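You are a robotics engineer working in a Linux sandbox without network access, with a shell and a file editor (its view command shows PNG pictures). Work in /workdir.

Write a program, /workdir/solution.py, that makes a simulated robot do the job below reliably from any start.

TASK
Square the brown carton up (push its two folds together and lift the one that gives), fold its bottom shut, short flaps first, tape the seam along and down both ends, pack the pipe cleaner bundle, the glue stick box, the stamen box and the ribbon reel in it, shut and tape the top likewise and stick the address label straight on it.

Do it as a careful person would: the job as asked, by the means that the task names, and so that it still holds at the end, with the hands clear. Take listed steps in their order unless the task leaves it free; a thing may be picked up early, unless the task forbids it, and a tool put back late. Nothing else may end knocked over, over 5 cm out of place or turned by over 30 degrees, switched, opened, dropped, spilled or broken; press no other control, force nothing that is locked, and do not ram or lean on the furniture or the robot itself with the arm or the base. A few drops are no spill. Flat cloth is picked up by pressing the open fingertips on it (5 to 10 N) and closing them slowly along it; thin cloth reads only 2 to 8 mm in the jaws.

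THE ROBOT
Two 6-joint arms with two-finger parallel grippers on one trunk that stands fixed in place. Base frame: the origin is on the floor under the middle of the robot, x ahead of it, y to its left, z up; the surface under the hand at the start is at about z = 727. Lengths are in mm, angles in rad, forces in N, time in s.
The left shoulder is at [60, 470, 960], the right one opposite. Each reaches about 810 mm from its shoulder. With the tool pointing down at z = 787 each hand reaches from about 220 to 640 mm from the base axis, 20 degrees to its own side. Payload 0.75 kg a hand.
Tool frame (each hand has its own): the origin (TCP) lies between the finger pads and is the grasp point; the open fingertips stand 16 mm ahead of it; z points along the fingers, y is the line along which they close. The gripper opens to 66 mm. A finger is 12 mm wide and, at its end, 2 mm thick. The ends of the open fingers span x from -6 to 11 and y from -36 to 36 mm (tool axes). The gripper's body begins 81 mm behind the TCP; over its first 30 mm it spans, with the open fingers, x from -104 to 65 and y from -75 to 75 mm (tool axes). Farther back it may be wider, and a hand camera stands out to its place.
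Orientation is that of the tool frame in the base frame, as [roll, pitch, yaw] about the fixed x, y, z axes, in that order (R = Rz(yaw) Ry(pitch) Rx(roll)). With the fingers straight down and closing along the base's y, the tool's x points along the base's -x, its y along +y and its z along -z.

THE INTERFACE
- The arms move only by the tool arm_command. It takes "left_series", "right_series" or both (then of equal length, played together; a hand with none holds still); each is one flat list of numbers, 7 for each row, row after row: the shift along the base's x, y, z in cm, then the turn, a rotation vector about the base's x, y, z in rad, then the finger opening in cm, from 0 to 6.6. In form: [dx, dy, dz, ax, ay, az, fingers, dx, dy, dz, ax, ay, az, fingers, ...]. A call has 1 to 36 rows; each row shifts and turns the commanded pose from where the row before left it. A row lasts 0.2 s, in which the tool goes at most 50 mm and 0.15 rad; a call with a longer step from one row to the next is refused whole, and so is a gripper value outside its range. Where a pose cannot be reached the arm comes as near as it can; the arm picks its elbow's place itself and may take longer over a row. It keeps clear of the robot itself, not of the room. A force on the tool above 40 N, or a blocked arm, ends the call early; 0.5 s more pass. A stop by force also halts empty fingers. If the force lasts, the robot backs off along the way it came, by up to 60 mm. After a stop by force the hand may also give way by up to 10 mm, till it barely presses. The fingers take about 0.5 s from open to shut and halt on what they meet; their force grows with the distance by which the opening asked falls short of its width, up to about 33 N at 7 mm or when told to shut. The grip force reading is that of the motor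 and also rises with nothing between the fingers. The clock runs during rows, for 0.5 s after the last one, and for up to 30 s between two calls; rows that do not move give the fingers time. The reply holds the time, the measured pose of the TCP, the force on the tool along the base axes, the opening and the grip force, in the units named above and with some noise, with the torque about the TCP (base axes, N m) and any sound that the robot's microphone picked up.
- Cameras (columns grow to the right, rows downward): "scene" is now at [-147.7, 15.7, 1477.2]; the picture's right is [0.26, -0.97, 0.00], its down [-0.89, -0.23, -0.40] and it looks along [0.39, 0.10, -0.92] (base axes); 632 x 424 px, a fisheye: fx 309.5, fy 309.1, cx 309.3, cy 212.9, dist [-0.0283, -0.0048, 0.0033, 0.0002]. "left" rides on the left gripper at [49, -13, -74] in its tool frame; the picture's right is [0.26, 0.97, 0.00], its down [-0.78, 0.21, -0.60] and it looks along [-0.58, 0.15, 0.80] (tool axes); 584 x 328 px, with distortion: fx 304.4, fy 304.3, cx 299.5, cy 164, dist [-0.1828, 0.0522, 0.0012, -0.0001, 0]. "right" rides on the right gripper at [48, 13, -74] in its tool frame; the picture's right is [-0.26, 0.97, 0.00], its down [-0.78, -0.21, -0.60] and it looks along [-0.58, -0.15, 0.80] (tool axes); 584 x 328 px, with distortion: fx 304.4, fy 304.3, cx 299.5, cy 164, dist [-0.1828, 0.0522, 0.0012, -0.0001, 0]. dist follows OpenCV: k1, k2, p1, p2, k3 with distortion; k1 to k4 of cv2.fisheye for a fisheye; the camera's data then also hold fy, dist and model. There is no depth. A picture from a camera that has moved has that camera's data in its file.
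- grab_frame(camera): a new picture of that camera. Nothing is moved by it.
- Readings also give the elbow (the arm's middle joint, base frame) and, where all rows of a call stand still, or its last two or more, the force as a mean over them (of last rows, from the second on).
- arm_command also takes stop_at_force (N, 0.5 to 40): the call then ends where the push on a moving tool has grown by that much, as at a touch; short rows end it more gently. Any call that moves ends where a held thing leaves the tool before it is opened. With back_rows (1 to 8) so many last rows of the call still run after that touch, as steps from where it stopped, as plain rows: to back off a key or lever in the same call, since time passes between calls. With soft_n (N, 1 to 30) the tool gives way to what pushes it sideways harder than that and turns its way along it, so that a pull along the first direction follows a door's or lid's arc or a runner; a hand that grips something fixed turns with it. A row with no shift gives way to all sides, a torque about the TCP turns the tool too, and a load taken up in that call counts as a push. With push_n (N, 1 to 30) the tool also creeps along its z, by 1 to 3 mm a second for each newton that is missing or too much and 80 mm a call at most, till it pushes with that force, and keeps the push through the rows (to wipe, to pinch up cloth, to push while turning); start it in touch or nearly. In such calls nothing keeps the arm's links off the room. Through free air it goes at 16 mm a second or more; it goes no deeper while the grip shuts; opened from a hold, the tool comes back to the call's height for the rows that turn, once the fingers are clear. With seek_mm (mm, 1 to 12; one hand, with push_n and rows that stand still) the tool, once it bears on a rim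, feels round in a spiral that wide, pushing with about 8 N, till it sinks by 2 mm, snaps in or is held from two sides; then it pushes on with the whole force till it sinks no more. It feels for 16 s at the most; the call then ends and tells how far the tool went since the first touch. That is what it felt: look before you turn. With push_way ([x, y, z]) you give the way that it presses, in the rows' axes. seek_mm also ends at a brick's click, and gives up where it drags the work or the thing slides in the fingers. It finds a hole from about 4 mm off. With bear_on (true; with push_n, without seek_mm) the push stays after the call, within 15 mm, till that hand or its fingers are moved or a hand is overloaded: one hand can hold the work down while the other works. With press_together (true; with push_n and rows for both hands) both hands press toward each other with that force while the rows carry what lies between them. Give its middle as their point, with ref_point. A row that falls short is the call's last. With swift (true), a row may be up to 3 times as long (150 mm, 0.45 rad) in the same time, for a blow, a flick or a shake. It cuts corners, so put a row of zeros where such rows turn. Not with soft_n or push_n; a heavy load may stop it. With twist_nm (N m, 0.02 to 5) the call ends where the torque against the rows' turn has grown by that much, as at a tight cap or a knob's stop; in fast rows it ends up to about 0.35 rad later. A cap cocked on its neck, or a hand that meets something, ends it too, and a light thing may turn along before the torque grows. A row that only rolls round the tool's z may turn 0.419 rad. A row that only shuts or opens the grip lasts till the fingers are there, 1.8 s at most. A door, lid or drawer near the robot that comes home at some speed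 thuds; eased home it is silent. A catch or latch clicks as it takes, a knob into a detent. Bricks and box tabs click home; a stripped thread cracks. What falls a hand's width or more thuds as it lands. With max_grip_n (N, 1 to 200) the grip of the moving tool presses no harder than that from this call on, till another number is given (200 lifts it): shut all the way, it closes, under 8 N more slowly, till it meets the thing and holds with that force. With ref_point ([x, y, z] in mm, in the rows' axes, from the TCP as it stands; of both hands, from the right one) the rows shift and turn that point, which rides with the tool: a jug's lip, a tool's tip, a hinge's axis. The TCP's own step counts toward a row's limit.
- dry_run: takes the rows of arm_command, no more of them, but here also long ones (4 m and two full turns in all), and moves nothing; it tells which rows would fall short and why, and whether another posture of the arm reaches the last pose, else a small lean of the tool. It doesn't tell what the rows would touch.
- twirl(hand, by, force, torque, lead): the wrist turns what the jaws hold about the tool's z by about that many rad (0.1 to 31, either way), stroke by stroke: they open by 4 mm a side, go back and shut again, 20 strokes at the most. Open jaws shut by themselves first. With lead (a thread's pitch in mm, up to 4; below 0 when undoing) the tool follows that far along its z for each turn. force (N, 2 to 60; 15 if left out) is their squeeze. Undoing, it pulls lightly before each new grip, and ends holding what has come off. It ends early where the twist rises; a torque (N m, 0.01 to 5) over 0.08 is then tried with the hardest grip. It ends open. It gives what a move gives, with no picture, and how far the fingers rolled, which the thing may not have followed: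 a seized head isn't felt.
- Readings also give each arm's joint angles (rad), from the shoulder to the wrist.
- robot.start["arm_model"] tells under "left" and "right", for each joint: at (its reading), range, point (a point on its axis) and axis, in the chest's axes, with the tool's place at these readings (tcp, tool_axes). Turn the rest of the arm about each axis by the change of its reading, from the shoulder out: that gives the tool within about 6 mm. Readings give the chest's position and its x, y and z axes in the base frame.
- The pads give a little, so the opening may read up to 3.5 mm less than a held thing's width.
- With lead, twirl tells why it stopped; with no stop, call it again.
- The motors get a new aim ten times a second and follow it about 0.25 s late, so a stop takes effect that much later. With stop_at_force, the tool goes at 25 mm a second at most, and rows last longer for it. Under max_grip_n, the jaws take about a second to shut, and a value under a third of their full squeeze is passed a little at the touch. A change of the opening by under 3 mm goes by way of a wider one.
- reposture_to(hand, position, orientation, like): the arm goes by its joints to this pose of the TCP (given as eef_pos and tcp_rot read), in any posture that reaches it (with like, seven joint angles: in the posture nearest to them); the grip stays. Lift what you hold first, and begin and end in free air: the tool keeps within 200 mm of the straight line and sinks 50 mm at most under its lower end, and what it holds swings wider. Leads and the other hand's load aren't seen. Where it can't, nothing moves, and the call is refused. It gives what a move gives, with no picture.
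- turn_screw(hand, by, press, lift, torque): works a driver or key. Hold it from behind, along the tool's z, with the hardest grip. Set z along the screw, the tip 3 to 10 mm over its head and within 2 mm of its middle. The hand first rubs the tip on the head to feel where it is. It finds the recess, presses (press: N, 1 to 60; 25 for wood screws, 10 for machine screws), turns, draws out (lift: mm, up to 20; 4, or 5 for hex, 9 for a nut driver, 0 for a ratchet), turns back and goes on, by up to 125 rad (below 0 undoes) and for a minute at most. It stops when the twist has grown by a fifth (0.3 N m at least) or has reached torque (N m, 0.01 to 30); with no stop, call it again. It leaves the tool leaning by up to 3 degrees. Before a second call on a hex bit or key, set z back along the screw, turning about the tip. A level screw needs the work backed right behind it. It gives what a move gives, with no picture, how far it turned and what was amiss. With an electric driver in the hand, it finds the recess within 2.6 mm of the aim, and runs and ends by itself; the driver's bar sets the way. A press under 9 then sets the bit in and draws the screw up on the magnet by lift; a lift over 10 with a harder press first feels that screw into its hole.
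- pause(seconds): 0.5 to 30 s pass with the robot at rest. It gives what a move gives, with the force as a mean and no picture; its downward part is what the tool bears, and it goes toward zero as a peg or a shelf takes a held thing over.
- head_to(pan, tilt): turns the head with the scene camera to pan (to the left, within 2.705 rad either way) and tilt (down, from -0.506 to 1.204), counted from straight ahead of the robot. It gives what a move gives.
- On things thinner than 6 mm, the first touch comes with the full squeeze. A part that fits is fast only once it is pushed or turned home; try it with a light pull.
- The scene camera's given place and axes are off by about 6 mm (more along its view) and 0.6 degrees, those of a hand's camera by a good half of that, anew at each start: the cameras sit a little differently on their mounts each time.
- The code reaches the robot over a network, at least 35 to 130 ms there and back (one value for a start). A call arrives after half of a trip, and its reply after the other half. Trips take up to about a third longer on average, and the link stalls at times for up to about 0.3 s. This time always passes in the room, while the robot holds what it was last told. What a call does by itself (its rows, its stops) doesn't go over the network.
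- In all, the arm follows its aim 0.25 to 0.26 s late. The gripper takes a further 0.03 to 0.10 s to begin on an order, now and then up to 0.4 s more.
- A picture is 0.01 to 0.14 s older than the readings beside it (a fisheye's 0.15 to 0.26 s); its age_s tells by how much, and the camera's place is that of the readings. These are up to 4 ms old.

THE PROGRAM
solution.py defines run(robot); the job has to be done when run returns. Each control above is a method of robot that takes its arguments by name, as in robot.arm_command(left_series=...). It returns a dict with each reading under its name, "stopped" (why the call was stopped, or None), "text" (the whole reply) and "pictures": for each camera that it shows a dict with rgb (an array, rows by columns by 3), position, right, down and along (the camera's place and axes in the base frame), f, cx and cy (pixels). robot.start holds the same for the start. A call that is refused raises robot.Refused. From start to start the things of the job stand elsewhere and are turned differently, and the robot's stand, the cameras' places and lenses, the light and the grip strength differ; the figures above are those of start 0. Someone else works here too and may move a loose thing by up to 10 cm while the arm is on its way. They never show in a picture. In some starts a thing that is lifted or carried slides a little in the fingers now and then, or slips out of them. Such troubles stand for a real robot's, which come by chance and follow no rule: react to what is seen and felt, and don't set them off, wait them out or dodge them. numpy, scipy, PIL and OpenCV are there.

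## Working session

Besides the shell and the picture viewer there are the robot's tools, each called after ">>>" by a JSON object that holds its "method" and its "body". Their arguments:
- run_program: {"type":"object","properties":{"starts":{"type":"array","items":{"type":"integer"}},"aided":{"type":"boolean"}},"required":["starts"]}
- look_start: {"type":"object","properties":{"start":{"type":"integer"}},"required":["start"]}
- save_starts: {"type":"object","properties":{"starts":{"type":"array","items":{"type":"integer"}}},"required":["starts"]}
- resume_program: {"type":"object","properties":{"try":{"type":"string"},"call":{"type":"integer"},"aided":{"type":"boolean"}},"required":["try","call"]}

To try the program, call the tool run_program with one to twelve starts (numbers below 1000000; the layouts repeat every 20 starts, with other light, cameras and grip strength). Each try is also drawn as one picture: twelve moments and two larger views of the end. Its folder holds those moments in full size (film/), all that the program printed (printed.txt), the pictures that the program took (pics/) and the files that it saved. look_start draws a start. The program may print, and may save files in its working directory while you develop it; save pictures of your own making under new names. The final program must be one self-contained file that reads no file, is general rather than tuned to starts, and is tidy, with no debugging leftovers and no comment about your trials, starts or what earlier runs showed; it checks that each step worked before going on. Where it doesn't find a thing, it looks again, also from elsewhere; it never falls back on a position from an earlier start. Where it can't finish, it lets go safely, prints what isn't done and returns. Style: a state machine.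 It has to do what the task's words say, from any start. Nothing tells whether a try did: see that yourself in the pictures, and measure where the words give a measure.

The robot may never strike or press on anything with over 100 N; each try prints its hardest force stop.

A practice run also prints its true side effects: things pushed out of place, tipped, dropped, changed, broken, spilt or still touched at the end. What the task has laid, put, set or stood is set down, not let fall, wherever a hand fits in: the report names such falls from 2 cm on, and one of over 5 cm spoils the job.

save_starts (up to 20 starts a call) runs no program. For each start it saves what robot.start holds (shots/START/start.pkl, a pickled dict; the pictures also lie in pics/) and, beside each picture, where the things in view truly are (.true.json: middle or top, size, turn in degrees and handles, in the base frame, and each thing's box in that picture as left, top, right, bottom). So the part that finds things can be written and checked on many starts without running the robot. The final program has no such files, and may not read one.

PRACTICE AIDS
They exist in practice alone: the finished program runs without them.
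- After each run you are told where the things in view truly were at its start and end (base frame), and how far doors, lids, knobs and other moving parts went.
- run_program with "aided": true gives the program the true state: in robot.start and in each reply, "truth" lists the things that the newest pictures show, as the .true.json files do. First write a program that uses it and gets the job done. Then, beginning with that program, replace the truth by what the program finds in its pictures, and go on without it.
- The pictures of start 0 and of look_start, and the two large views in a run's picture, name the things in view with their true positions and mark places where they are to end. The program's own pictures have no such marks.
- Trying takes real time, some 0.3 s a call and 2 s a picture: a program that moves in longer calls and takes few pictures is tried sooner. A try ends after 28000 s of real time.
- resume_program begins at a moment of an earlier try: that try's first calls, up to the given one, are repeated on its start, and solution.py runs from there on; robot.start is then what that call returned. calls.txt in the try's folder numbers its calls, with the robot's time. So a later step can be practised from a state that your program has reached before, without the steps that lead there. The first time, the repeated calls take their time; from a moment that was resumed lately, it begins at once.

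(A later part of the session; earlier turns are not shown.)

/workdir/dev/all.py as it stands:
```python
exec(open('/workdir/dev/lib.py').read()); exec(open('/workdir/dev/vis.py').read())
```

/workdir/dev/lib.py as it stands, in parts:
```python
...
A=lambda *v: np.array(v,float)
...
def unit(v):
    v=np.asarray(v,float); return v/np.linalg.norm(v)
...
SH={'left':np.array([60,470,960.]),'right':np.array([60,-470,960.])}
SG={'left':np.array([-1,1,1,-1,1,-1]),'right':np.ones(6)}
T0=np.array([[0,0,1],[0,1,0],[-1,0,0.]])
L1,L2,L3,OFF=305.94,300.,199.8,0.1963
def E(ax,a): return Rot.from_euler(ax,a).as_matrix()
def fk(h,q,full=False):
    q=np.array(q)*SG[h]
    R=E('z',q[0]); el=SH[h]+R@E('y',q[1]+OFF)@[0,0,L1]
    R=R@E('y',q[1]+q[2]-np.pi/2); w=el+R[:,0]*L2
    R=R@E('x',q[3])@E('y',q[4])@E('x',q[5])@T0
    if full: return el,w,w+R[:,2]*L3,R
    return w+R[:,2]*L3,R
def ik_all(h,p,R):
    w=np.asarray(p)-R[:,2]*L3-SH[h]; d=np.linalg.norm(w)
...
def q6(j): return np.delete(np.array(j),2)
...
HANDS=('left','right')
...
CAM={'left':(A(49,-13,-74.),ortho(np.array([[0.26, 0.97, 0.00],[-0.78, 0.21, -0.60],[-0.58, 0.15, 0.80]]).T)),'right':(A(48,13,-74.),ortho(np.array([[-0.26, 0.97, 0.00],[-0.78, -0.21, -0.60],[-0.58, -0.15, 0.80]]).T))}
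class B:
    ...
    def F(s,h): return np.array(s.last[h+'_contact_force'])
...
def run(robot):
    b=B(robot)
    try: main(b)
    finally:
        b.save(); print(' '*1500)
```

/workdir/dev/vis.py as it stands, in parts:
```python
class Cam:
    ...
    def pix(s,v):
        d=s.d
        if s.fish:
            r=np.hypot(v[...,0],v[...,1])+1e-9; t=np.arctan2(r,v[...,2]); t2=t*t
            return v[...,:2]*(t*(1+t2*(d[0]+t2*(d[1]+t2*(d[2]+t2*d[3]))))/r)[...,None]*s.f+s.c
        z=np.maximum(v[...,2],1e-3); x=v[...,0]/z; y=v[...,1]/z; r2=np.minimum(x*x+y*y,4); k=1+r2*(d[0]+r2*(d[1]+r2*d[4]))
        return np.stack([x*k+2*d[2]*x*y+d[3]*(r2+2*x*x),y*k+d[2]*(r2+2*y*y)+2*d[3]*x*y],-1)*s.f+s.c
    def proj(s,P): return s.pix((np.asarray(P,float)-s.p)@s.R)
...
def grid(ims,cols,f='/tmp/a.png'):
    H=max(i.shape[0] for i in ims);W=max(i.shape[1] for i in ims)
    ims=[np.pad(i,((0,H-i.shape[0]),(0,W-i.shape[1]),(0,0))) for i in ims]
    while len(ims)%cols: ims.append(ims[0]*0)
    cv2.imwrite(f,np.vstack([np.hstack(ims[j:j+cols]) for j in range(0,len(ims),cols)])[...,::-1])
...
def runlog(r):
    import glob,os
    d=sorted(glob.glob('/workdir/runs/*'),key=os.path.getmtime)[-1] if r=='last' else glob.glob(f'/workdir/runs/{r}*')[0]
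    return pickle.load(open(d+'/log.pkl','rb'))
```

View /tmp/a.png

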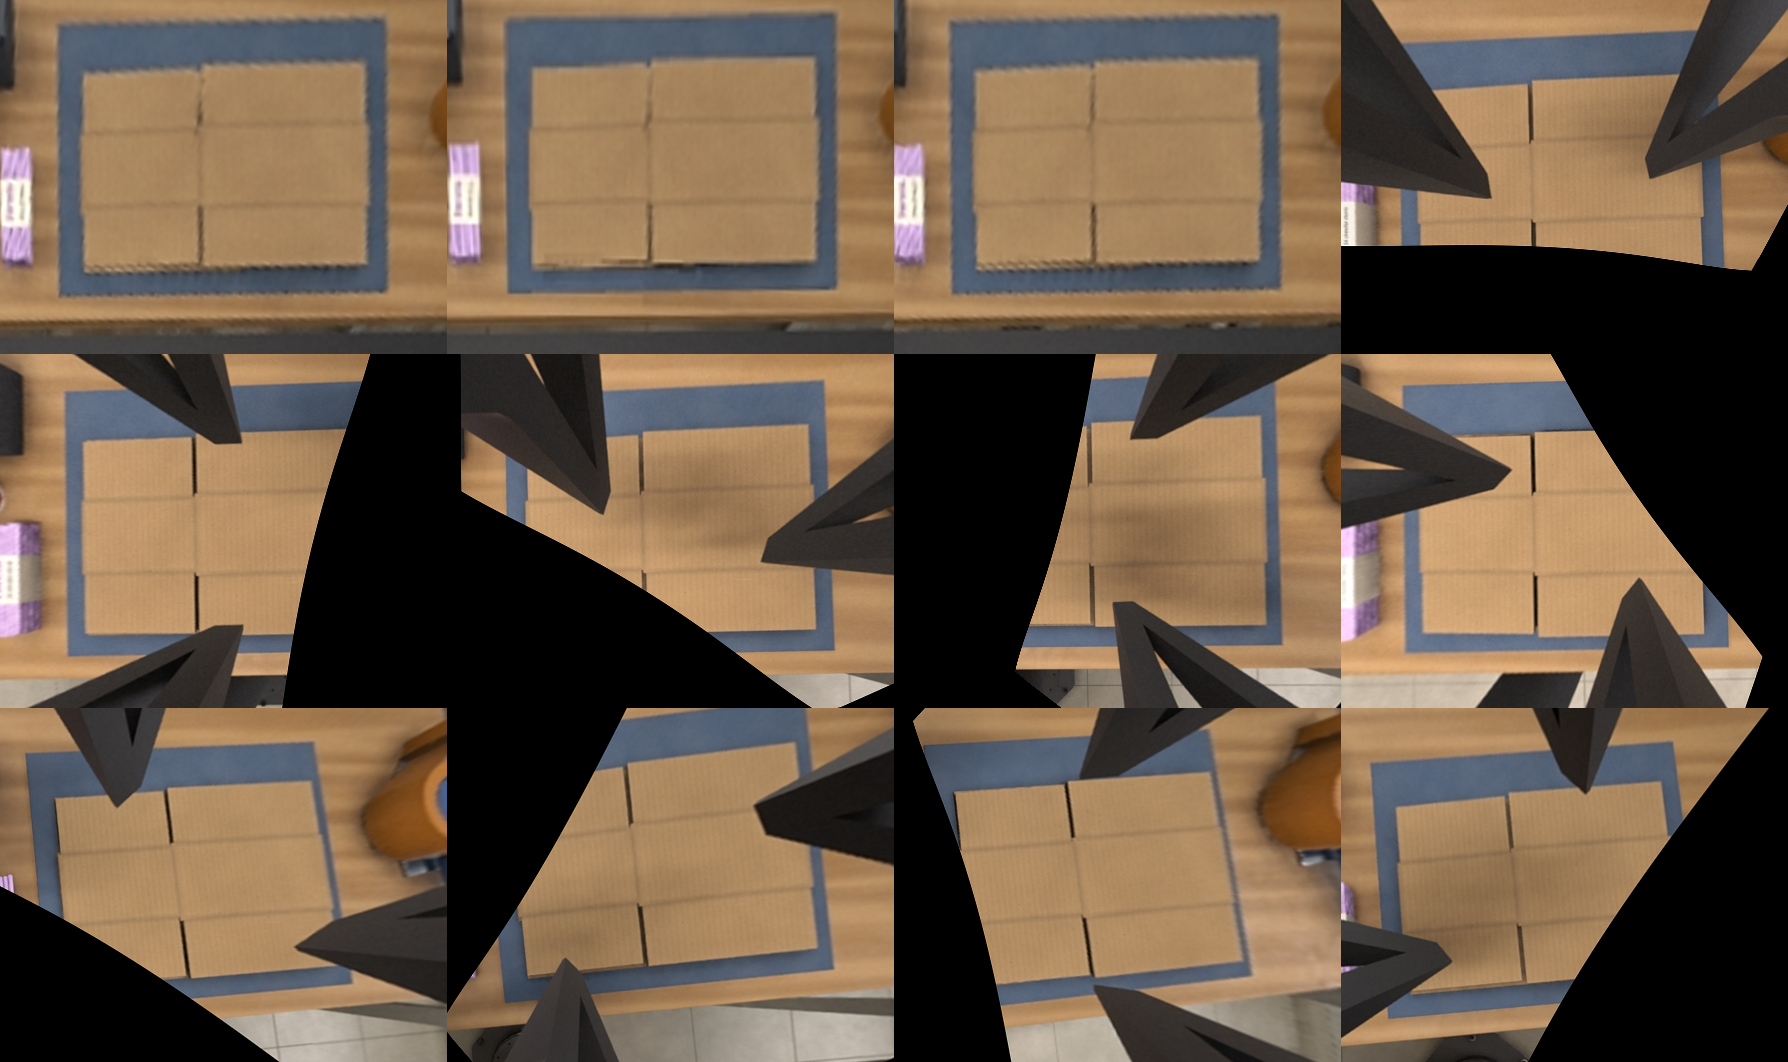

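```bash
cd /workdir && cat >> dev/vis.py <<'E'
from scipy.optimize import least_squares
def finger_mask(h,c,w):
    m=np.zeros(c.rgb.shape[:2],np.uint8); cp,cR=CAM[h]
    for sg in(1,-1):
        P=[(x,sg*(w/2+y),z) for z,x0,x1,y0,y1 in((17,-7,11,-1,4),(-20,-17,20,-1,17),(-50,-26,29,-1,27),(-66,-26,29,0,28),(-80,-26,20,0,45)) for x in(x0,x1) for y in(y0,y1)]
        P=np.array(P); Q=np.concatenate([np.linspace(a,b,10) for a in P for b in P]); v=(Q-cp)@cR; v=v[v[:,2]>0.45*np.hypot(v[:,0],v[:,1])]
        cv2.fillConvexPoly(m,cv2.convexHull(c.pix(v).astype(np.int32)),1)
    return cv2.dilate(m,np.ones((7,7),np.uint8))>0
def samp(im,uv,border=0): 
    uv=np.asarray(uv,np.float32); return cv2.remap(im,uv[...,0],uv[...,1],cv2.INTER_LINEAR,borderMode=cv2.BORDER_CONSTANT,borderValue=border)
def seek(c,F,bad,P,T,O,w,thr):
    u=c.proj(P); t=c.proj(P+T)-u; n=np.c_[-t[:,1],t[:,0]]; n/=np.linalg.norm(n,axis=1)[:,None]+1e-9
    n*=np.sign(((c.proj(P+O)-u)*n).sum(1))[:,None]
    k=np.arange(-w-2,w+2.1,.5); S=u[:,None]+k[None,:,None]*n[:,None]
    f=samp(F,S); b=samp(bad,S,1)>0
    g=f[:,6:]-f[:,:-6]; g[b[:,6:]|b[:,:-6]]=-1e3; i=g.argmax(1); r=np.arange(len(P)); j=np.clip(i,1,g.shape[1]-2)
    a,m,z=g[r,j-1],g[r,j],g[r,j+1]; ok=(i==j)&(m>thr)&(a>0)&(z>0)&(((P-c.p)@c.R)[:,2]>20)
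    d=k[j+3]+.25*(a-z)/np.minimum(a-2*m+z,-1e-6)
    return u+n*d[:,None],n,ok
E
cat > dev/cal1.py <<'E'
exec(open('/workdir/dev/all.py').read())
def model(g):
    x0,x1,y0,y1,hw,yl,yr=g; S=[]
    S+=[((x0,y0,727),(x0,y1,727),-X),((x1,y0,727),(x1,y1,727),X),((x0,y0,727),(x1,y0,727),-Y),((x0,y1,727),(x1,y1,727),Y)]
    return S
def pts(g,c):
    x0,x1,y0,y1,hw,yl,yr=g; S=model(g)
    for sg in(1,-1):
        x=433+sg*hw; far=sg*(x-c.p[0])>0
        if far: S+=[((x,-160,739.5),(x,-350,739.5),-sg*X)]
    if c.p[1]>yr: S+=[((315,yr,739.5),(375,yr,739.5),Y),((490,yr,739.5),(550,yr,739.5),Y)]
    if c.p[1]<yl: S+=[((315,yl,733),(375,yl,733),-Y),((490,yl,733),(550,yl,733),-Y)]
    P=[];T=[];O=[]
    for i,(a,b,o) in enumerate(S):
        n=40 if i<4 else 12; a=np.array(a);b=np.array(b); P+=[a+(b-a)*t for t in np.linspace(.03,.97,n)]; T+=[unit(b-a)]*n; O+=[o]*n
    return np.array(P),np.array(T),np.array(O)
import copy
def moved(c,x):
    d=copy.copy(c); d.p=c.p+x[:3]; d.R=Rot.from_rotvec(x[3:]/57.3).as_matrix()@c.R; return d
out={}
for run in('007_start16','007_start36'):
    L=runlog(run)[:48]; g=A(281,631,-390,30,126,-2,-358); xs=[None]*48
    for it in range(3):
        obs=[]
        for k,e in enumerate(L):
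            c=Cam(e['pic']); im=cv2.GaussianBlur(c.rgb.astype(np.float32),(0,0),.8); F=im[...,0]-im[...,2]
            bad=(finger_mask(e['cam'],c,66) if e['cam']!='scene' else np.zeros(F.shape)).astype(np.float32)
            P,T,O=pts(g,c)
            if it==0:
                best=None
                Fm=np.tanh((F-5)/20)*(1-bad)
                for a in np.arange(-7,7.1,1):
                  for b in np.arange(-7,7.1,1):
                    for cc in np.arange(-8,8.1,2):
                        x=A(0,0,0,a,b,cc); d=moved(c,x); sc=(samp(Fm,d.proj(P+8*O)[None])-samp(Fm,d.proj(P-8*O)[None])).sum()
                        if best is None or sc>best[0]: best=(sc,x)
                xs[k]=best[1]
            x=xs[k]
            for w in((12,8,5,3) if it==0 else(4,3)):
                u,n,ok=seek(moved(c,x),F,bad,P,T,O,w,20)
                r=least_squares(lambda x:np.r_[((moved(c,x).proj(P)-u)*n).sum(1)[ok],x[:3]/30],x,loss='cauchy',f_scale=w/6); x=r.x
            xs[k]=x; J=r.jac; obs.append((c,u,n,ok,J.T@J))
            if it==2 and run.endswith('16'): print(k,e['cam'],x,ok.sum(),round(np.median(abs(r.fun)),2),np.sqrt(np.diag(np.linalg.inv(J.T@J))))
        def res(g): return np.concatenate([((moved(c,x).proj(pts(g,c)[0])-u)*n).sum(1)[ok] for x,(c,u,n,ok,_) in zip(xs,obs)])
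        # Schur step
        Hs=np.zeros((7,7)); bs=np.zeros(7)
        for x,(c,u,n,ok,_) in zip(xs,obs):
            f=lambda v:((moved(c,v[:6]).proj(pts(v[6:],c)[0])-u)*n).sum(1)[ok]
            v=np.r_[x,g]; r=f(v); J=np.array([(f(v+e*1e-2)-r)/1e-2 for e in np.eye(13)]).T; W=1/(1+(r/.5)**2)
            H=J.T@(J*W[:,None])+1e-4*np.eye(13); b=J.T@(W*r); K=H[6:,:6]@np.linalg.inv(H[:6,:6]); Hs+=H[6:,6:]-K@H[:6,6:]; bs+=b[6:]-K@b[:6]
        pr=np.diag([0,0,0,0,300,300,300]); g=g-np.linalg.solve(Hs+pr,bs+pr@(g-A(0,0,0,0,126,-3,-357))); print(g)
    out[run]=[(e['cam'],e['read'],{k:v for k,v in e['pic'].items() if k!='rgb'},x,o[4],e['cmd']) for e,x,o in zip(L,xs,obs)]
pickle.dump(out,open('/workdir/dev/cal1.pkl','wb'))
ims=[]
for k in (4,30,51,53):
    e=runlog(run)[k]; c=Cam(e['pic']); im=c.rgb.copy(); im[finger_mask(e['cam'],c,e['read'][e['cam']+'_grip_width']),0]=200; ims.append(im)
grid(ims,2)
E
time python3 dev/cal1.py
```

```text
[ 279.3  627.2 -389.4   28.6  126.    -3.  -357. ]
[ 279.   626.6 -389.3   28.4  126.1   -3.  -357. ]
0 scene [ 13.3   0.4 -11.6   0.6   0.2  -0.4] 220 0.06 [2.7 5.9 3.7 0.4 0.2 0.2]
1 scene [ 13.3   2.9 -13.4   0.6   0.4  -0.5] 196 0.07 [2.9 6.3 4.1 0.4 0.2 0.2]
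2 scene [15.1 -2.6 -9.3  0.6  0.  -0.2] 220 0.06 [2.8 6.2 3.5 0.4 0.2 0.2]
3 scene [ 10.4   0.3 -12.9   0.6   0.2  -0.5] 220 0.06 [2.6 5.7 3.7 0.3 0.2 0.2]
4 right [ 3.3  0.5 -3.3  0.9 -1.  -1.6] 74 0.07 [2.6 1.8 0.9 0.2 0.3 0.2]
5 right [ 3.2  3.  -3.9  1.5 -0.8 -1.3] 111 0.11 [2.7 3.1 1.8 0.3 0.4 0.2]
6 right [ 2.8  3.1 -3.4  1.6 -0.7 -1.2] 112 0.1 [2.1 2.6 1.6 0.3 0.3 0.2]
7 right [ 1.3  3.8 -3.8  1.4 -0.8 -1.3] 100 0.13 [2.  1.8 1.1 0.2 0.3 0.2]
8 right [ 1.4  3.4 -4.7  0.9 -0.8 -1.5] 111 0.1 [2.6 1.8 1.1 0.2 0.4 0.2]
9 right [-0.  -2.5 -4.4  1.7 -0.6 -1.3] 97 0.12 [2.8 6.  1.  0.5 0.3 0.4]
10 right [ 1.4  4.4 -3.1  1.6 -0.7 -1.1] 113 0.12 [1.8 1.8 1.3 0.2 0.2 0.2]
11 right [ 2.6  2.8 -4.8  0.9 -1.  -1.6] 102 0.09 [3.7 3.7 1.5 0.4 0.5 0.2]
12 right [ 2.8  5.  -1.6  2.3  0.1 -0.5] 111 0.11 [0.8 3.1 1.4 0.2 0.2 0.3]
13 right [ 3.1  1.  -1.1  1.7 -0.9 -1.1] 86 0.06 [3.4 2.3 0.6 0.3 0.3 0.3]
14 right [ 4.  -1.4 -1.1  1.4 -0.9 -1.4] 107 0.07 [1.6 2.1 0.7 0.3 0.2 0.2]
15 right [ 3.6 -0.4  0.8  1.9 -0.7 -0.9] 90 0.06 [2.3 2.7 0.9 0.3 0.2 0.3]
16 right [ 3.7 -2.4 -0.2  1.3 -0.8 -1.4] 111 0.06 [1.6 2.4 1.3 0.3 0.2 0.2]
17 right [ 0.4 -5.3 -1.4  1.2 -0.6 -1.7] 88 0.06 [4.5 3.3 2.4 0.4 0.6 0.4]
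18 right [-1.8 -4.5 -0.4  1.8 -0.3 -1. ] 89 0.05 [2.3 3.6 2.1 0.4 0.4 0.2]
19 right [-3.4 -3.5 -0.4  1.5 -0.5 -0.9] 81 0.06 [1.6 3.5 1.5 0.5 0.2 0.2]
20 right [-5.7 -5.7  0.1  0.8 -1.  -1.5] 106 0.13 [3.1 2.9 1.9 0.3 0.5 0.2]
21 right [-3.5 -3.9 -0.3  0.8 -1.2 -1.2] 86 0.05 [3.5 5.3 1.2 0.5 0.4 0.4]
22 right [-5.2  0.4 -3.9  0.8 -1.  -1.7] 106 0.16 [2.3 5.4 1.1 0.4 0.3 0.3]
23 right [-6.3  4.3 -2.6  0.7 -0.9 -1.4] 111 0.08 [2.7 1.6 1.2 0.2 0.4 0.1]
24 right [-6.6  4.  -1.4  0.5 -0.8 -1.5] 95 0.09 [1.5 1.3 1.1 0.2 0.3 0.1]
25 right [-6.9 -1.6 -4.   2.   0.2 -0.7] 87 0.07 [2.3 3.5 1.4 0.5 0.4 0.2]
26 left [-16.3 -42.2  -6.6   1.4  -3.7  -2.6] 89 0.11 [ 4.7 10.6  2.1  0.6  0.6  0.9]
27 left [ 0.1 -3.7 -1.6 -0.9 -2.2 -5.5] 108 0.22 [2.1 3.7 1.8 0.2 0.3 0.1]
28 left [-1.4 -2.3 -3.6 -1.6 -2.1 -5.6] 112 0.09 [1.9 1.6 1.2 0.2 0.2 0.2]
29 left [-4.8 -1.3 -5.1 -2.5 -3.8 -4.6] 117 0.08 [2.6 1.1 2.2 0.2 0.3 0.2]
30 left [-4.   1.4 -4.2 -1.2 -1.9 -5.9] 107 0.14 [1.1 1.8 1.9 0.2 0.3 0.2]
31 left [-1.4  1.3 -1.6  0.4  0.  -6.3] 110 0.12 [0.8 1.7 1.2 0.1 0.2 0.2]
32 left [ 0.3 -5.   1.9  1.5  0.1 -5.8] 88 0.19 [1.2 6.9 2.3 0.6 0.3 0.1]
33 left [ 0.2 -3.7 -0.1  0.9 -0.3 -6. ] 92 0.08 [1.2 3.3 1.5 0.3 0.2 0.1]
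34 left [-0.1 -5.3 -0.7  1.3 -0.2 -5.9] 99 0.07 [1.2 1.9 2.  0.3 0.2 0.1]
35 left [-0.7 -5.1 -0.9  1.2 -0.5 -5.8] 104 0.08 [1.2 1.8 1.7 0.3 0.2 0.1]
36 left [-0.3 -6.5  1.   0.2 -2.  -5.6] 108 0.09 [1.4 1.1 1.4 0.2 0.2 0.1]
37 left [ 2.  -2.9 -0.9 -1.1 -2.2 -5.5] 103 0.11 [2.2 3.3 1.5 0.3 0.3 0.1]
38 left [ 1.  -3.  -2.9 -2.1 -2.6 -5.3] 103 0.14 [2.6 4.  1.3 0.3 0.4 0.2]
39 left [-0.7 -1.9 -4.3 -2.7 -3.3 -4.8] 114 0.17 [2.6 3.7 1.1 0.2 0.3 0.2]
40 left [ 1.9 -2.3 -3.5 -2.2 -2.4 -5.3] 105 0.11 [3.  3.6 1.4 0.3 0.4 0.2]
41 left [-4.7 -7.3  1.4  1.1 -1.6 -5.6] 92 0.07 [2.  3.6 2.7 0.5 0.3 0.1]
42 left [-6.5 -8.1  2.1  1.  -2.1 -5.4] 99 0.07 [2.  1.8 0.7 0.2 0.3 0.1]
43 left [-6.3  1.8 -3.2 -1.9 -2.  -5.8] 97 0.12 [3.3 1.9 1.2 0.3 0.3 0.2]
44 left [-9.4 -1.   0.4 -1.2 -2.9 -5.3] 108 0.07 [2.5 2.6 2.4 0.3 0.4 0.2]
45 left [-7.5 -1.4  2.2 -1.5 -4.4 -3.7] 77 0.06 [2.7 2.7 1.1 0.4 0.4 0.2]
46 left [-12.3  -3.2  -1.5  -0.1  -3.9  -4.7] 92 0.06 [2.9 2.5 3.4 0.3 0.5 0.2]
47 left [-9.8 -1.9 -0.7 -0.  -3.2 -5. ] 90 0.07 [1.2 1.9 2.4 0.2 0.4 0.2]
[ 279.   626.4 -389.3   28.4  126.1   -3.  -357. ]
[ 279.1  627.3 -389.6   28.7  126.    -3.  -357. ]
[ 278.8  626.8 -389.6   28.6  126.1   -3.  -357. ]
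[ 278.8  626.7 -389.6   28.5  126.1   -3.  -357. ]
real	0m35.821s
user	0m35.664s
sys	0m0.275s
```

View /tmp/a.png

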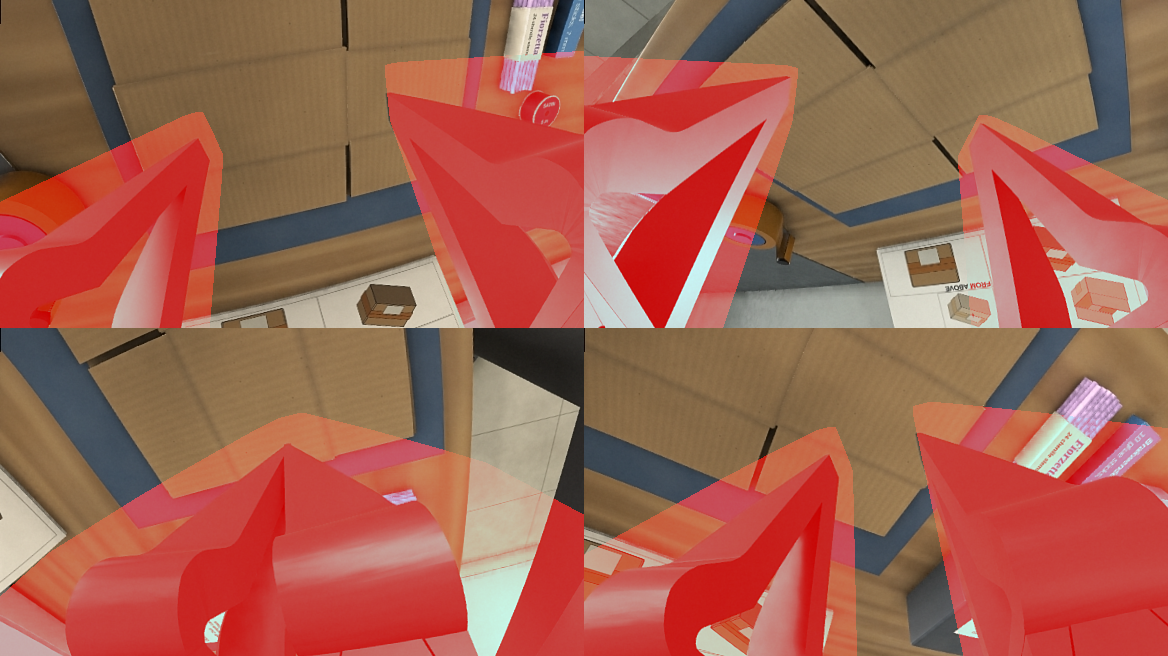

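```bash
cd /workdir && sed -i 's/im=cv2.GaussianBlur(c.rgb.astype(np.float32),(0,0),.8)/im=cv2.GaussianBlur(255*(c.rgb.astype(np.float32)\/255)**1.0,(0,0),.8)/; s/pr=np.diag(\[0,0,0,0,300,300,300\])/pr=np.diag([3e3,3e3,3e3,3e3,0,0,0])/; s/A(0,0,0,0,126,-3,-357)/A(278,628,-390,30,126,-3,-357)/; s/if it==2 and run.endswith(.16.): print.*/pass/' dev/cal1.py && python3 dev/cal1.py && cat > dev/cal2.py <<'E'
exec(open('/workdir/dev/all.py').read())
D=pickle.load(open('/workdir/dev/cal1.pkl','rb'))
def chain(h,q):
    q=np.array(q)*SG[h]; ax=[];pt=[]
    R=E('z',q[0]); ax+=[Z,R[:,1],R[:,1]]; el=SH[h]+R@E('y',q[1]+OFF)@[0,0,L1]; pt+=[SH[h],SH[h],el]
    R=R@E('y',q[1]+q[2]-np.pi/2); w=el+R[:,0]*L2; ax+=[R[:,0]]; R=R@E('x',q[3]); ax+=[R[:,1]]; R=R@E('y',q[4]); ax+=[R[:,0]]; pt+=[w,w,w]
    R=R@E('x',q[5])@T0
    return np.array(ax)*SG[h][:,None],np.array(pt),el,w,R
def grav(h,q):
    ax,pt,el,w,R=chain(h,q)
    ms=[(1,.8,(SH[h]+2*el)/3),(2,.7,(el+w)/2),(5,.65,w+R@[-10,0,90])]
    return np.array([sum(ax[j]@np.cross(c-pt[j],-Z*m*9.81)/1000 for k,m,c in ms if j<=k) for j in range(6)])
for run,L in D.items():
  for h in HANDS:
    Es=[e for e in L if e[0]==h and abs(e[3][:3]).max()<25]
    def res(v,use):
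        o=[]
        P=dict(q=v[:6],tr=v[6:9],cr=v[9:12],cp=v[12:15],k=v[15:21],b=v[21:27],bp=v[27:30],br=v[30:33],d=v[33:39]); P={k:x*(k in use) for k,x in P.items()}
        for _,rd,pic,x,H,cmd in Es:
            c=Cam(pic); q=q6(rd[h+'_joint angles']); p0,R0=fk(h,q); g=grav(h,q)
            dq=q-min(ik_all(h,*cmd[h]),key=lambda x:abs(x-q).max())
            p,R=fk(h,q+(P['q']+P['k']*g+P['b']*np.tanh(g/.1))/57.3+P['d']*dq*.1); R=R@Rot.from_rotvec(P['tr']/57.3).as_matrix()
            cp=R0.T@(c.p-p0); cR=R0.T@c.R
            Rb=Rot.from_rotvec(P['br']/57.3).as_matrix()
            pp=SH[h]+Rb@(p+R@(cp+P['cp'])-SH[h])+P['bp']; RR=Rb@R@Rot.from_rotvec(P['cr']/57.3).as_matrix()@cR
            d=np.r_[pp-c.p,Rot.from_matrix(RR@c.R.T).as_rotvec()*57.3]-x
            o.append((d,np.linalg.cholesky(np.linalg.inv(np.linalg.inv(H)*.15+np.diag([.5,.5,.5,.1,.1,.1])**2)).T@d))
        return np.array(o)
    sig=np.r_[[3]*6,[3]*3,[.3]*3,[2]*3,[1]*6,[1]*6,[3]*3,[1]*3,[3]*6]
    for use in(['q','cr','cp'],['tr','cr','cp'],['q','tr','cr','cp'],['q','cr','cp','k'],['q','cr','cp','b'],['q','tr','cr','cp','k','b'],['q','tr','cr','cp','k','b','bp','br','d']):
        r=least_squares(lambda v:np.r_[res(v,use)[:,1].ravel(),v/sig],np.zeros(39),loss='soft_l1',max_nfev=8)
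        v=r.x; d=res(v,use)[:,0]; P=dict(q=v[:6],tr=v[6:9],cr=v[9:12],cp=v[12:15],k=v[15:21],b=v[21:27],bp=v[27:30],br=v[30:33],d=v[33:39])
        with np.printoptions(precision=2): print(run[-2:],h,round(r.cost),np.median(abs(d),0),*[f'{k}{P[k]}' for k in use])
E
time python3 dev/cal2.py
```

```text
[ 278.   628.  -390.    30.   127.2   -1.7 -357.4]
[ 278.   628.  -390.    30.   127.2   -1.7 -357.4]
[ 278.   628.  -390.    30.   127.2   -1.7 -357.4]
[ 278.   628.  -390.    30.   127.    -1.8 -357.2]
[ 278.   628.  -390.    30.   127.    -1.8 -357.2]
[ 278.   628.  -390.    30.   127.    -1.8 -357.2]
16 left 79 [1.22 1.52 1.48 0.22 0.21 0.06] q[ 0.48 -0.48  0.77  0.35 -2.15 -4.42] cr[ 0.12 -0.07  0.95] cp[ 2.62 -0.7  -0.71]
16 left 751 [4.06 1.52 1.11 0.56 0.88 0.18] tr[-0.49 -0.74  2.91] cr[-0.37 -0.98  2.73] cp[ 0.14 -0.12 -0.75]
16 left 81 [0.91 1.19 1.49 0.17 0.21 0.08] q[ 0.49 -0.63  0.94  0.37 -2.19 -2.14] tr[ 0.03 -0.48  2.14] cr[0.1  0.44 1.06] cp[ 1.75 -0.4  -0.5 ]
16 left 75 [0.93 1.28 1.14 0.21 0.22 0.07] q[ 0.5  -1.15  0.48  0.35 -2.06 -4.48] cr[ 0.1  -0.07  0.88] cp[ 2.45 -0.69  0.07] k[ 0.    0.07  0.13  0.35 -0.32 -0.29]
16 left 90 [0.71 1.47 1.04 0.25 0.24 0.06] q[ 0.53 -0.36  0.56  0.23 -1.43 -3.28] cr[ 0.15 -0.14  1.97] cp[2.32 0.46 0.13] b[ 0.   -0.33  0.52  0.12 -0.84 -0.41]
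16 left 107 [0.92 0.96 1.62 0.25 0.13 0.08] q[ 0.48 -0.19  0.14  0.27 -1.17 -1.83] tr[ 0.02 -0.37  1.83] cr[0.09 0.39 1.67] cp[ 0.57 -0.06  0.07] k[ 0.   -0.06  0.29  0.04 -0.26  0.01] b[-0.   -0.19  0.14  0.09 -1.06  0.11]
16 left 70 [0.64 1.4  0.91 0.23 0.08 0.05] q[ 0.26 -0.29  0.13  0.39 -1.22 -1.86] tr[ 0.07 -0.61  1.86] cr[0.11 0.5  1.57] cp[ 0.85 -0.04  0.13] k[ 0.    0.01  0.25  0.03 -0.22 -0.  ] b[-0.   -0.28  0.12  0.14 -0.95 -0.05] bp[-0.15  0.55 -0.29] br[-0.12 -0.31 -0.25] d[ 0.19 -0.09  0.19 -0.2  -0.26  0.02]
16 right 55 [0.45 0.77 0.61 0.07 0.08 0.05] q[ 0.23 -0.6   0.84  0.21 -1.52  0.73] cr[-0.31 -0.24  0.84] cp[-4.21 -0.82 -0.14]
16 right 411 [1.77 2.01 1.07 0.91 0.58 0.07] tr[-0.41 -0.82  1.31] cr[ 0.04 -0.07  0.02] cp[-4.05 -1.77 -0.33]
16 right 53 [0.42 0.69 0.6  0.08 0.08 0.05] q[ 0.22 -0.59  0.83  0.21 -1.52  0.82] tr[-0.37  0.15  0.82] cr[ 0.06 -0.39 -0.08] cp[-3.77 -0.98  0.03]
16 right 35 [0.49 0.82 0.34 0.08 0.04 0.05] q[ 0.22 -1.15 -0.28  0.19 -1.43  1.61] cr[-0.33 -0.26 -0.07] cp[-4.48 -1.47  0.63] k[-0.    0.08  0.4   1.08 -0.12  0.07]
16 right 52 [0.35 0.7  0.55 0.12 0.04 0.06] q[ 0.22 -0.62  0.78  0.2  -1.44  3.21] cr[-0.33 -0.28 -1.65] cp[-4.14 -2.71  0.48] b[ 0.   -0.06  0.07  0.18 -0.08 -0.09]
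16 right 49 [0.75 0.46 0.54 0.06 0.05 0.03] q[ 0.19 -0.4  -0.06  0.22 -1.55  0.57] tr[-0.47  0.96  0.58] cr[ 0.13 -1.31  0.35] cp[-2.06 -0.55  0.18] k[ 0.    0.06  0.32  0.11  0.05 -0.01] b[ 0.   -0.38 -0.06  0.08 -0.03 -0.08]
16 right 66 [0.72 1.21 0.5  0.09 0.07 0.05] q[ 0.08 -0.37  0.02  0.13 -1.39  0.53] tr[-0.38  0.58  0.53] cr[ 0.1  -0.97  0.41] cp[-1.4  -0.4   0.12] k[ 0.    0.03  0.17  0.05  0.02 -0.  ] b[-0.   -0.36  0.02  0.01  0.01 -0.01] bp[-0.2  -0.   -0.22] br[-0.05  0.28  0.08] d[-0.15 -0.1  -0.23  0.08 -0.01  0.07]
36 left 92 [1.24 1.63 1.37 0.2  0.2  0.14] q[ 0.5  -0.79  0.98  0.3  -1.98 -4.09] cr[ 0.2  -0.04  1.41] cp[ 0.47  1.47 -2.1 ]
36 left 778 [4.45 2.47 2.44 0.63 0.74 0.23] tr[-0.36 -0.33  2.92] cr[-0.51 -1.19  2.82] cp[-0.02 -0.02 -1.11]
36 left 82 [1.25 1.77 1.21 0.18 0.21 0.11] q[ 0.47 -0.74  1.    0.33 -2.08 -2.56] tr[0.18 0.18 2.55] cr[-0.04 -0.21  0.37] cp[ 0.53  0.12 -2.53]
36 left 376 [1.7  5.44 2.18 0.59 0.29 0.64] q[ 1.01 -0.14 -0.05 -0.71 -0.54 -2.04] cr[ 0.19 -0.21  2.09] cp[ 0.02 -0.1  -0.02] k[-0.   -0.   -0.19  0.05 -0.13  0.01]
36 left 83 [1.11 1.77 1.15 0.21 0.19 0.11] q[ 0.51 -0.53  0.66  0.25 -1.56 -4.43] cr[ 0.15 -0.07  1.01] cp[ 0.22  0.97 -1.89] b[ 0.   -0.3   0.37  0.12 -0.5  -0.16]
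36 left 307 [1.84 5.06 1.63 0.71 0.29 0.32] q[ 1.05 -0.07 -0.02 -0.58 -0.36 -1.49] tr[ 0.07 -0.17  1.49] cr[ 0.18 -0.17  1.55] cp[ 0.01 -0.1  -0.02] k[-0.   -0.03 -0.08  0.01 -0.08  0.01] b[ 0.   -0.07 -0.02  0.04 -0.35  0.06]
36 left 269 [1.14 4.96 1.34 0.63 0.24 0.43] q[ 0.46 -0.09 -0.02 -0.4  -0.47 -1.51] tr[ 0.17 -0.26  1.51] cr[ 0.22 -0.22  1.52] cp[ 0.03 -0.05 -0.01] k[ 0.   -0.   -0.08  0.04 -0.09  0.01] b[ 0.   -0.09 -0.02  0.19 -0.44  0.08] bp[ 0.03  0.11 -0.03] br[ 0.16 -0.42 -0.46] d[-0.02 -0.09 -0.    0.03 -0.03  0.07]
36 right 49 [0.48 1.08 0.47 0.09 0.06 0.05] q[ 0.3  -0.56  0.67  0.28 -1.42  1.5 ] cr[-0.15  0.2  -0.01] cp[ 4.67  3.36 -0.76]
36 right 450 [1.94 2.5  1.33 0.88 0.59 0.06] tr[-0.49 -0.5   1.2 ] cr[ 0.24  0.04 -0.02] cp[ 5.07  2.7  -1.17]
36 right 51 [0.35 1.04 0.52 0.08 0.05 0.05] q[ 0.3  -0.63  0.7   0.29 -1.41  0.79] tr[ 0.35 -0.58  0.79] cr[-0.52  0.81 -0.09] cp[ 3.71  2.6  -1.05]
36 right 76 [0.99 2.41 0.56 0.13 0.11 0.04] q[ 0.28 -1.44  0.13  0.28 -1.4   1.37] cr[-0.3   0.38  0.08] cp[2.33 1.88 0.28] k[-0.    0.09  0.28  0.42  0.11  0.  ]
36 right 82 [1.05 2.31 0.57 0.14 0.1  0.03] q[ 0.3  -0.46  0.44  0.26 -1.38  1.4 ] cr[-0.31  0.32  0.07] cp[2.44 1.95 0.38] b[-0.   -0.44  0.42  0.17 -0.05 -0.01]
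36 right 201 [4.24 3.57 1.02 0.11 0.2  0.08] q[ 0.32 -0.27 -0.    0.3  -0.83  0.55] tr[-0.   -0.1   0.55] cr[-0.32  0.37  0.38] cp[0.3  0.25 0.12] k[-0.    0.04 -0.02  0.03 -0.   -0.  ] b[-0.   -0.26 -0.    0.16  0.01 -0.01]
36 right 194 [4.21 3.41 1.03 0.12 0.22 0.09] q[ 0.16 -0.21  0.    0.21 -0.8   0.55] tr[ 0.   -0.1   0.55] cr[-0.32  0.38  0.38] cp[0.3  0.25 0.12] k[-0.    0.05 -0.02  0.03 -0.01 -0.  ] b[ 0.   -0.21  0.    0.19  0.03 -0.  ] bp[-0.2  -0.01 -0.12] br[ 0.21 -0.08  0.16] d[ 0.02  0.02 -0.03 -0.03 -0.12 -0.  ]
real	2m29.754s
user	2m29.807s
sys	0m0.100s
```

```bash
cd /workdir && python3 - <<'E'
s=open('dev/lib.py').read()
s=s.replace("def E(ax,a): return Rot.from_euler(ax,a).as_matrix()","""def E(ax,a):
    c,s=math.cos(a),math.sin(a)
    return np.array([[1,0,0],[0,c,-s],[0,s,c]] if ax=='x' else [[c,0,s],[0,1,0],[-s,0,c]] if ax=='y' else [[c,-s,0],[s,c,0],[0,0,1]])
def chain(h,q):
    q=np.array(q)*SG[h]; ax=[];pt=[]
    R=E('z',q[0]); ax+=[Z,R[:,1],R[:,1]]; el=SH[h]+R@E('y',q[1]+OFF)@[0,0,L1]; pt+=[SH[h],SH[h],el]
    R=R@E('y',q[1]+q[2]-np.pi/2); w=el+R[:,0]*L2; ax+=[R[:,0]]; R=R@E('x',q[3]); ax+=[R[:,1]]; R=R@E('y',q[4]); ax+=[R[:,0]]; pt+=[w,w,w]
    R=R@E('x',q[5])@T0
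    return np.array(ax)*SG[h][:,None],np.array(pt),el,w,R""")
open('dev/lib.py','w').write(s)
E
cat > dev/cal3.py <<'E'
exec(open('/workdir/dev/all.py').read())
D=pickle.load(open('/workdir/dev/cal1.pkl','rb'))
np.set_printoptions(precision=2)
rows=[]
for run,L in D.items():
  for h in HANDS:
    prev=None
    for _,rd,pic,x,H,cmd in [e for e in L if e[0]==h]:
        q=q6(rd[h+'_joint angles']); qc=min(ik_all(h,*cmd[h]),key=lambda x:abs(x-q).max())
        ax,pt,el,w,R=chain(h,q)
        if prev is not None:
            p=w+R[:,2]*L3
            tau=np.array([a@(np.cross(p-o,rd[h+'_contact_force'])/1000+rd[h+'_moment']) for a,o in zip(ax,pt)])
            rows.append((run,h,(q-qc)*1000,np.clip((qc-prev)/.03,-1,1),np.array([ax@np.cross(v,-Z) for v in((el-SH[h])/L1,(w-el)/L2,R[:,2],R[:,0])]).T,tau))
        prev=qc
for sel in ([r for r in rows],*[[r for r in rows if r[0]==run and r[1]==h] for run in D for h in HANDS]):
  print(sel[0][:2],len(sel))
  for j in range(6):
    cols={0:[],1:[0,1,2,3],2:[1,2,3],3:[2,3],4:[2,3],5:[3]}[j]
    Am=np.array([np.r_[r[3][j],r[4][j][cols]] for r in sel]); y=np.array([r[2][j] for r in sel]); k=np.linalg.lstsq(Am,y,rcond=None)[0]
    t=np.array([r[5][j] for r in sel]); e=y-Am[:,1:]@k[1:]
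    print(j,k,'res %.1f'%np.std(y-Am@k),'kp %.1f'%(t@e/(e@e)*1000))
E
python3 dev/cal3.py
```

```text
('007_start16', 'left') 84
0 [0.01] res 7.2 kp -0.2
1 [-16.52  41.45   2.05 -17.58  14.22] res 10.4 kp 1.5
2 [-10.23 -39.99  45.52 -25.98] res 19.6 kp 18.8
3 [ 0.17 35.31 26.21] res 12.4 kp -0.5
4 [-2.41 48.75 -2.01] res 25.5 kp -2.1
5 [  1.55 -55.15] res 13.8 kp -0.3
('007_start16', 'left') 21
0 [2.64] res 5.5 kp 12.0
1 [-12.71 -20.97  83.52 -97.51  33.51] res 5.8 kp -0.9
2 [ -6.12 -96.98 173.34 -60.63] res 12.5 kp 29.4
3 [ 0.7  27.15 28.4 ] res 11.5 kp 0.2
4 [ 4.5  77.32  3.04] res 20.7 kp 7.1
5 [ -1.76 -62.13] res 12.0 kp -0.0
('007_start16', 'right') 21
0 [-2.73] res 7.2 kp -2.5
1 [ -16.64  -46.73   46.87 -126.65   40.17] res 7.3 kp 4.8
2 [-15.45 -36.03  96.76 -35.16] res 15.4 kp 33.0
3 [-0.57 45.38 25.65] res 10.8 kp 0.1
4 [-12.4  -80.72  21.56] res 21.1 kp -5.9
5 [  4.12 -44.65] res 13.2 kp -0.7
('007_start36', 'left') 21
0 [2.16] res 5.9 kp -12.1
1 [ -12.5   -25.31   93.29 -115.07   37.81] res 6.4 kp -4.4
2 [  -7.64 -115.96  218.76  -69.74] res 13.1 kp 30.1
3 [ 0.26 27.42 30.73] res 13.2 kp 0.4
4 [ 4.08 77.12  1.65] res 23.3 kp 3.4
5 [ -3.08 -71.02] res 13.9 kp 0.3
('007_start36', 'right') 21
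0 [-1.73] res 8.4 kp 0.8
1 [ -15.14  -79.01   59.61 -166.58   48.99] res 8.0 kp 12.3
2 [-18.69 -32.36  91.12 -34.6 ] res 14.7 kp 42.7
3 [ 0.98 59.9  24.63] res 12.0 kp -1.2
4 [-13.25 -71.41  20.28] res 21.6 kp -9.4
5 [  2.4  -45.56] res 13.8 kp -0.9
```

```bash
cd /workdir && cat >> dev/cal3.py <<'E'
for r in rows[:42]: print(r[1][0],r[2].round().astype(int),r[3].round().astype(int),r[5].round(1))
E
python3 dev/cal3.py | tail -42; grep TEXT runs/007_start16/printed.txt | cut -c1-300 | head -5
```

```text
l [ -6  27 -10  18  16 -19] [-1 -1  1  1 -1 -1] [ 0.2 -0.  -1.9  0.  -1.3 -0. ]
l [ -6   5  -5  15  11 -20] [-1  1 -1  1  1  1] [ 0.2  0.1  1.5 -0.1  1.2 -0. ]
l [-7 10 -3  9  3 -9] [-1  0  1  1  1  1] [-0.  -0.1 -0.1 -0.1 -0.1 -0. ]
l [ -4  -6  18  13  -8 -15] [ 1  1 -1 -1 -1  1] [0.6 0.5 1.2 0.3 1.  0. ]
l [ -4   0   2  19   1 -16] [ 1  1 -1 -1  1 -1] [-0.2  0.1  0.9  0.1  0.9  0. ]
l [ -6  28  -9  32   6 -30] [-1 -1  1 -1 -1 -1] [ 0.8  0.1 -1.8 -0.1 -1.6  0. ]
l [ -8   2  -3  29  13 -26] [-1  1 -1  1  1 -1] [-1.5  0.4  1.8 -0.2  1.7 -0. ]
l [-11  45 -47  39  28 -40] [ 1 -1  1 -1  1 -1] [ 0.4  0.2 -1.5 -0.1 -1.6  0. ]
l [ -9  12 -26  38  35 -38] [-1  1 -1 -1 -1 -1] [-0.9  0.4  1.6  0.2  1.3  0. ]
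l [ -9  39 -38  34  47 -33] [-1 -1  1  1 -1 -1] [ 0.2  0.2 -1.7 -0.  -1.3  0. ]
l [ -6  12 -20  21  33 -24] [-1  1 -1  1  1  1] [-0.2  0.5  1.8 -0.1  1.3 -0. ]
l [ -7  18 -27  13  29  -2] [-1  1 -1  1  1 -1] [ 0.2  0.4  1.9 -0.1  1.8 -0. ]
l [ -7  50 -39  11  27   0] [-1 -1  1  1  1  1] [-1.  -0.3 -2.1 -0.1 -2.2  0. ]
l [ -5  42 -74  17  64   5] [ 1  1 -1 -1  0 -1] [ 0.   1.2  2.3 -0.1  2.1 -0. ]
l [ -2  54 -53  24  54 -31] [ 1 -1  1 -1 -1 -1] [ 1.1 -0.3 -2.2 -0.  -1.8  0.1]
l [  3  31 -54   4  63 -13] [-1  1 -1  1  0 -1] [-0.3  0.6  1.9  0.1  1.6 -0. ]
l [-1 24 16 -1 -8 -5] [ 0  0 -1  1  1  1] [ 0.1  1.1  0.5 -0.  -0.2 -0. ]
l [  7  40 -19 -21  17   9] [ 0 -1 -1  0 -1  1] [ 0.2  1.5  0.4  0.1 -0.3 -0. ]
l [  3  10 -34 -45  30  34] [-1  1  1  1 -1  1] [ 0.2 -0.5 -0.5  0.1 -0.2 -0. ]
l [  7  37 -20 -32  29  29] [ 1 -1  1 -1 -1  1] [ 0.1  0.3 -1.4 -0.  -0.9  0. ]
l [  8   2   6 -38  14  40] [ 0  1 -1 -1 -1 -1] [-0.  -0.4  0.6  0.1  0.5  0.1]
r [ -8  26 -15  18  17  -4] [ 1 -1 -1 -1  1 -1] [-0.3  0.8  0.4 -0.1 -0.2 -0. ]
r [ -9  23 -27  24  25 -11] [ 0 -1  1 -1 -1 -1] [ 0.4 -0.  -1.7  0.2 -1.1  0. ]
r [ -5   2 -24  13  31  -7] [-1  1  0  1 -1 -1] [-0.3 -0.4 -0.  -0.2  0.3 -0. ]
r [ -6  11 -21  14  27  -3] [-1  0 -1  1  1 -1] [ 0.1  0.4  1.2 -0.1  0.6 -0. ]
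r [ -9  36 -41  18  46  -9] [ 1 -1  1 -1 -1 -1] [-0.1  0.3 -1.6  0.  -1.2 -0. ]
r [-14  20 -31  24  32 -23] [ 1 -1  1 -1 -1  1] [ 0.1 -0.1 -1.6  0.1 -0.8  0.1]
r [ -4   7 -20  12  19   2] [-1  1 -1  1  1  1] [-0.   0.1  1.5 -0.1  1.   0. ]
r [ -6 -17 -10  16   5 -27] [ 1  1  1 -1 -1  1] [ 0.  -0.4 -0.5 -0.2 -0.  -0. ]
r [ 2 15  5 -3  2 -8] [-1 -1 -1  1 -1  1] [ 0.5  0.8  0.7  0.3  0.1 -0. ]
r [  4 -13   9 -11  -1   7] [-1  1 -1  1 -1  1] [-0.2  0.2  1.  -0.1  0.7  0. ]
r [  3 -12  11  -2  -8  -5] [ 1  1 -1 -1  1  1] [-0.3  0.5  0.7  0.1  0.2  0. ]
r [  6  21  -1 -20  10   7] [-1 -1 -1  1 -1  1] [-0.3  1.1  0.5 -0.1 -0.1  0. ]
r [ 16  20 -26 -42  21  41] [-1 -1  1  1 -1  1] [-0.1 -0.  -1.5 -0.  -0.8 -0. ]
r [ 10   2 -21 -26  33  22] [ 1  1  0 -1 -1  1] [ 0.  -0.8 -0.7 -0.1 -0.   0. ]
r [ 10   2  -6 -15  26  12] [-1  1 -1 -1  1  1] [-0.5  0.1  1.4  0.1  0.8  0. ]
r [  8  37 -68 -26  55   6] [-1  1 -1  1  1  1] [0.5 1.7 2.4 0.2 1.8 0. ]
r [  8  65 -71 -20  47   3] [ 1 -1 -1 -1  1 -1] [ 0.1 -0.2 -1.4  0.1 -1.6  0. ]
r [ -1  58 -95  17  73  15] [-1 -1  1  1  1 -1] [0.5 1.  1.4 0.1 0.9 0. ]
r [ -4  60 -71  10  71   3] [ 1 -1  1 -1 -1 -1] [-0.2 -0.4 -1.9 -0.  -1.3  0. ]
r [ -6  22 -54   4  62   6] [ 0  1  1  1 -1 -1] [-0.3 -0.7 -0.4 -0.1  0.1  0. ]
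r [ -1  26 -41  38  54 -43] [ 1 -1  1 -1 -1 -1] [ 0.2  0.1 -1.3 -0.2 -0.7  0. ]
```

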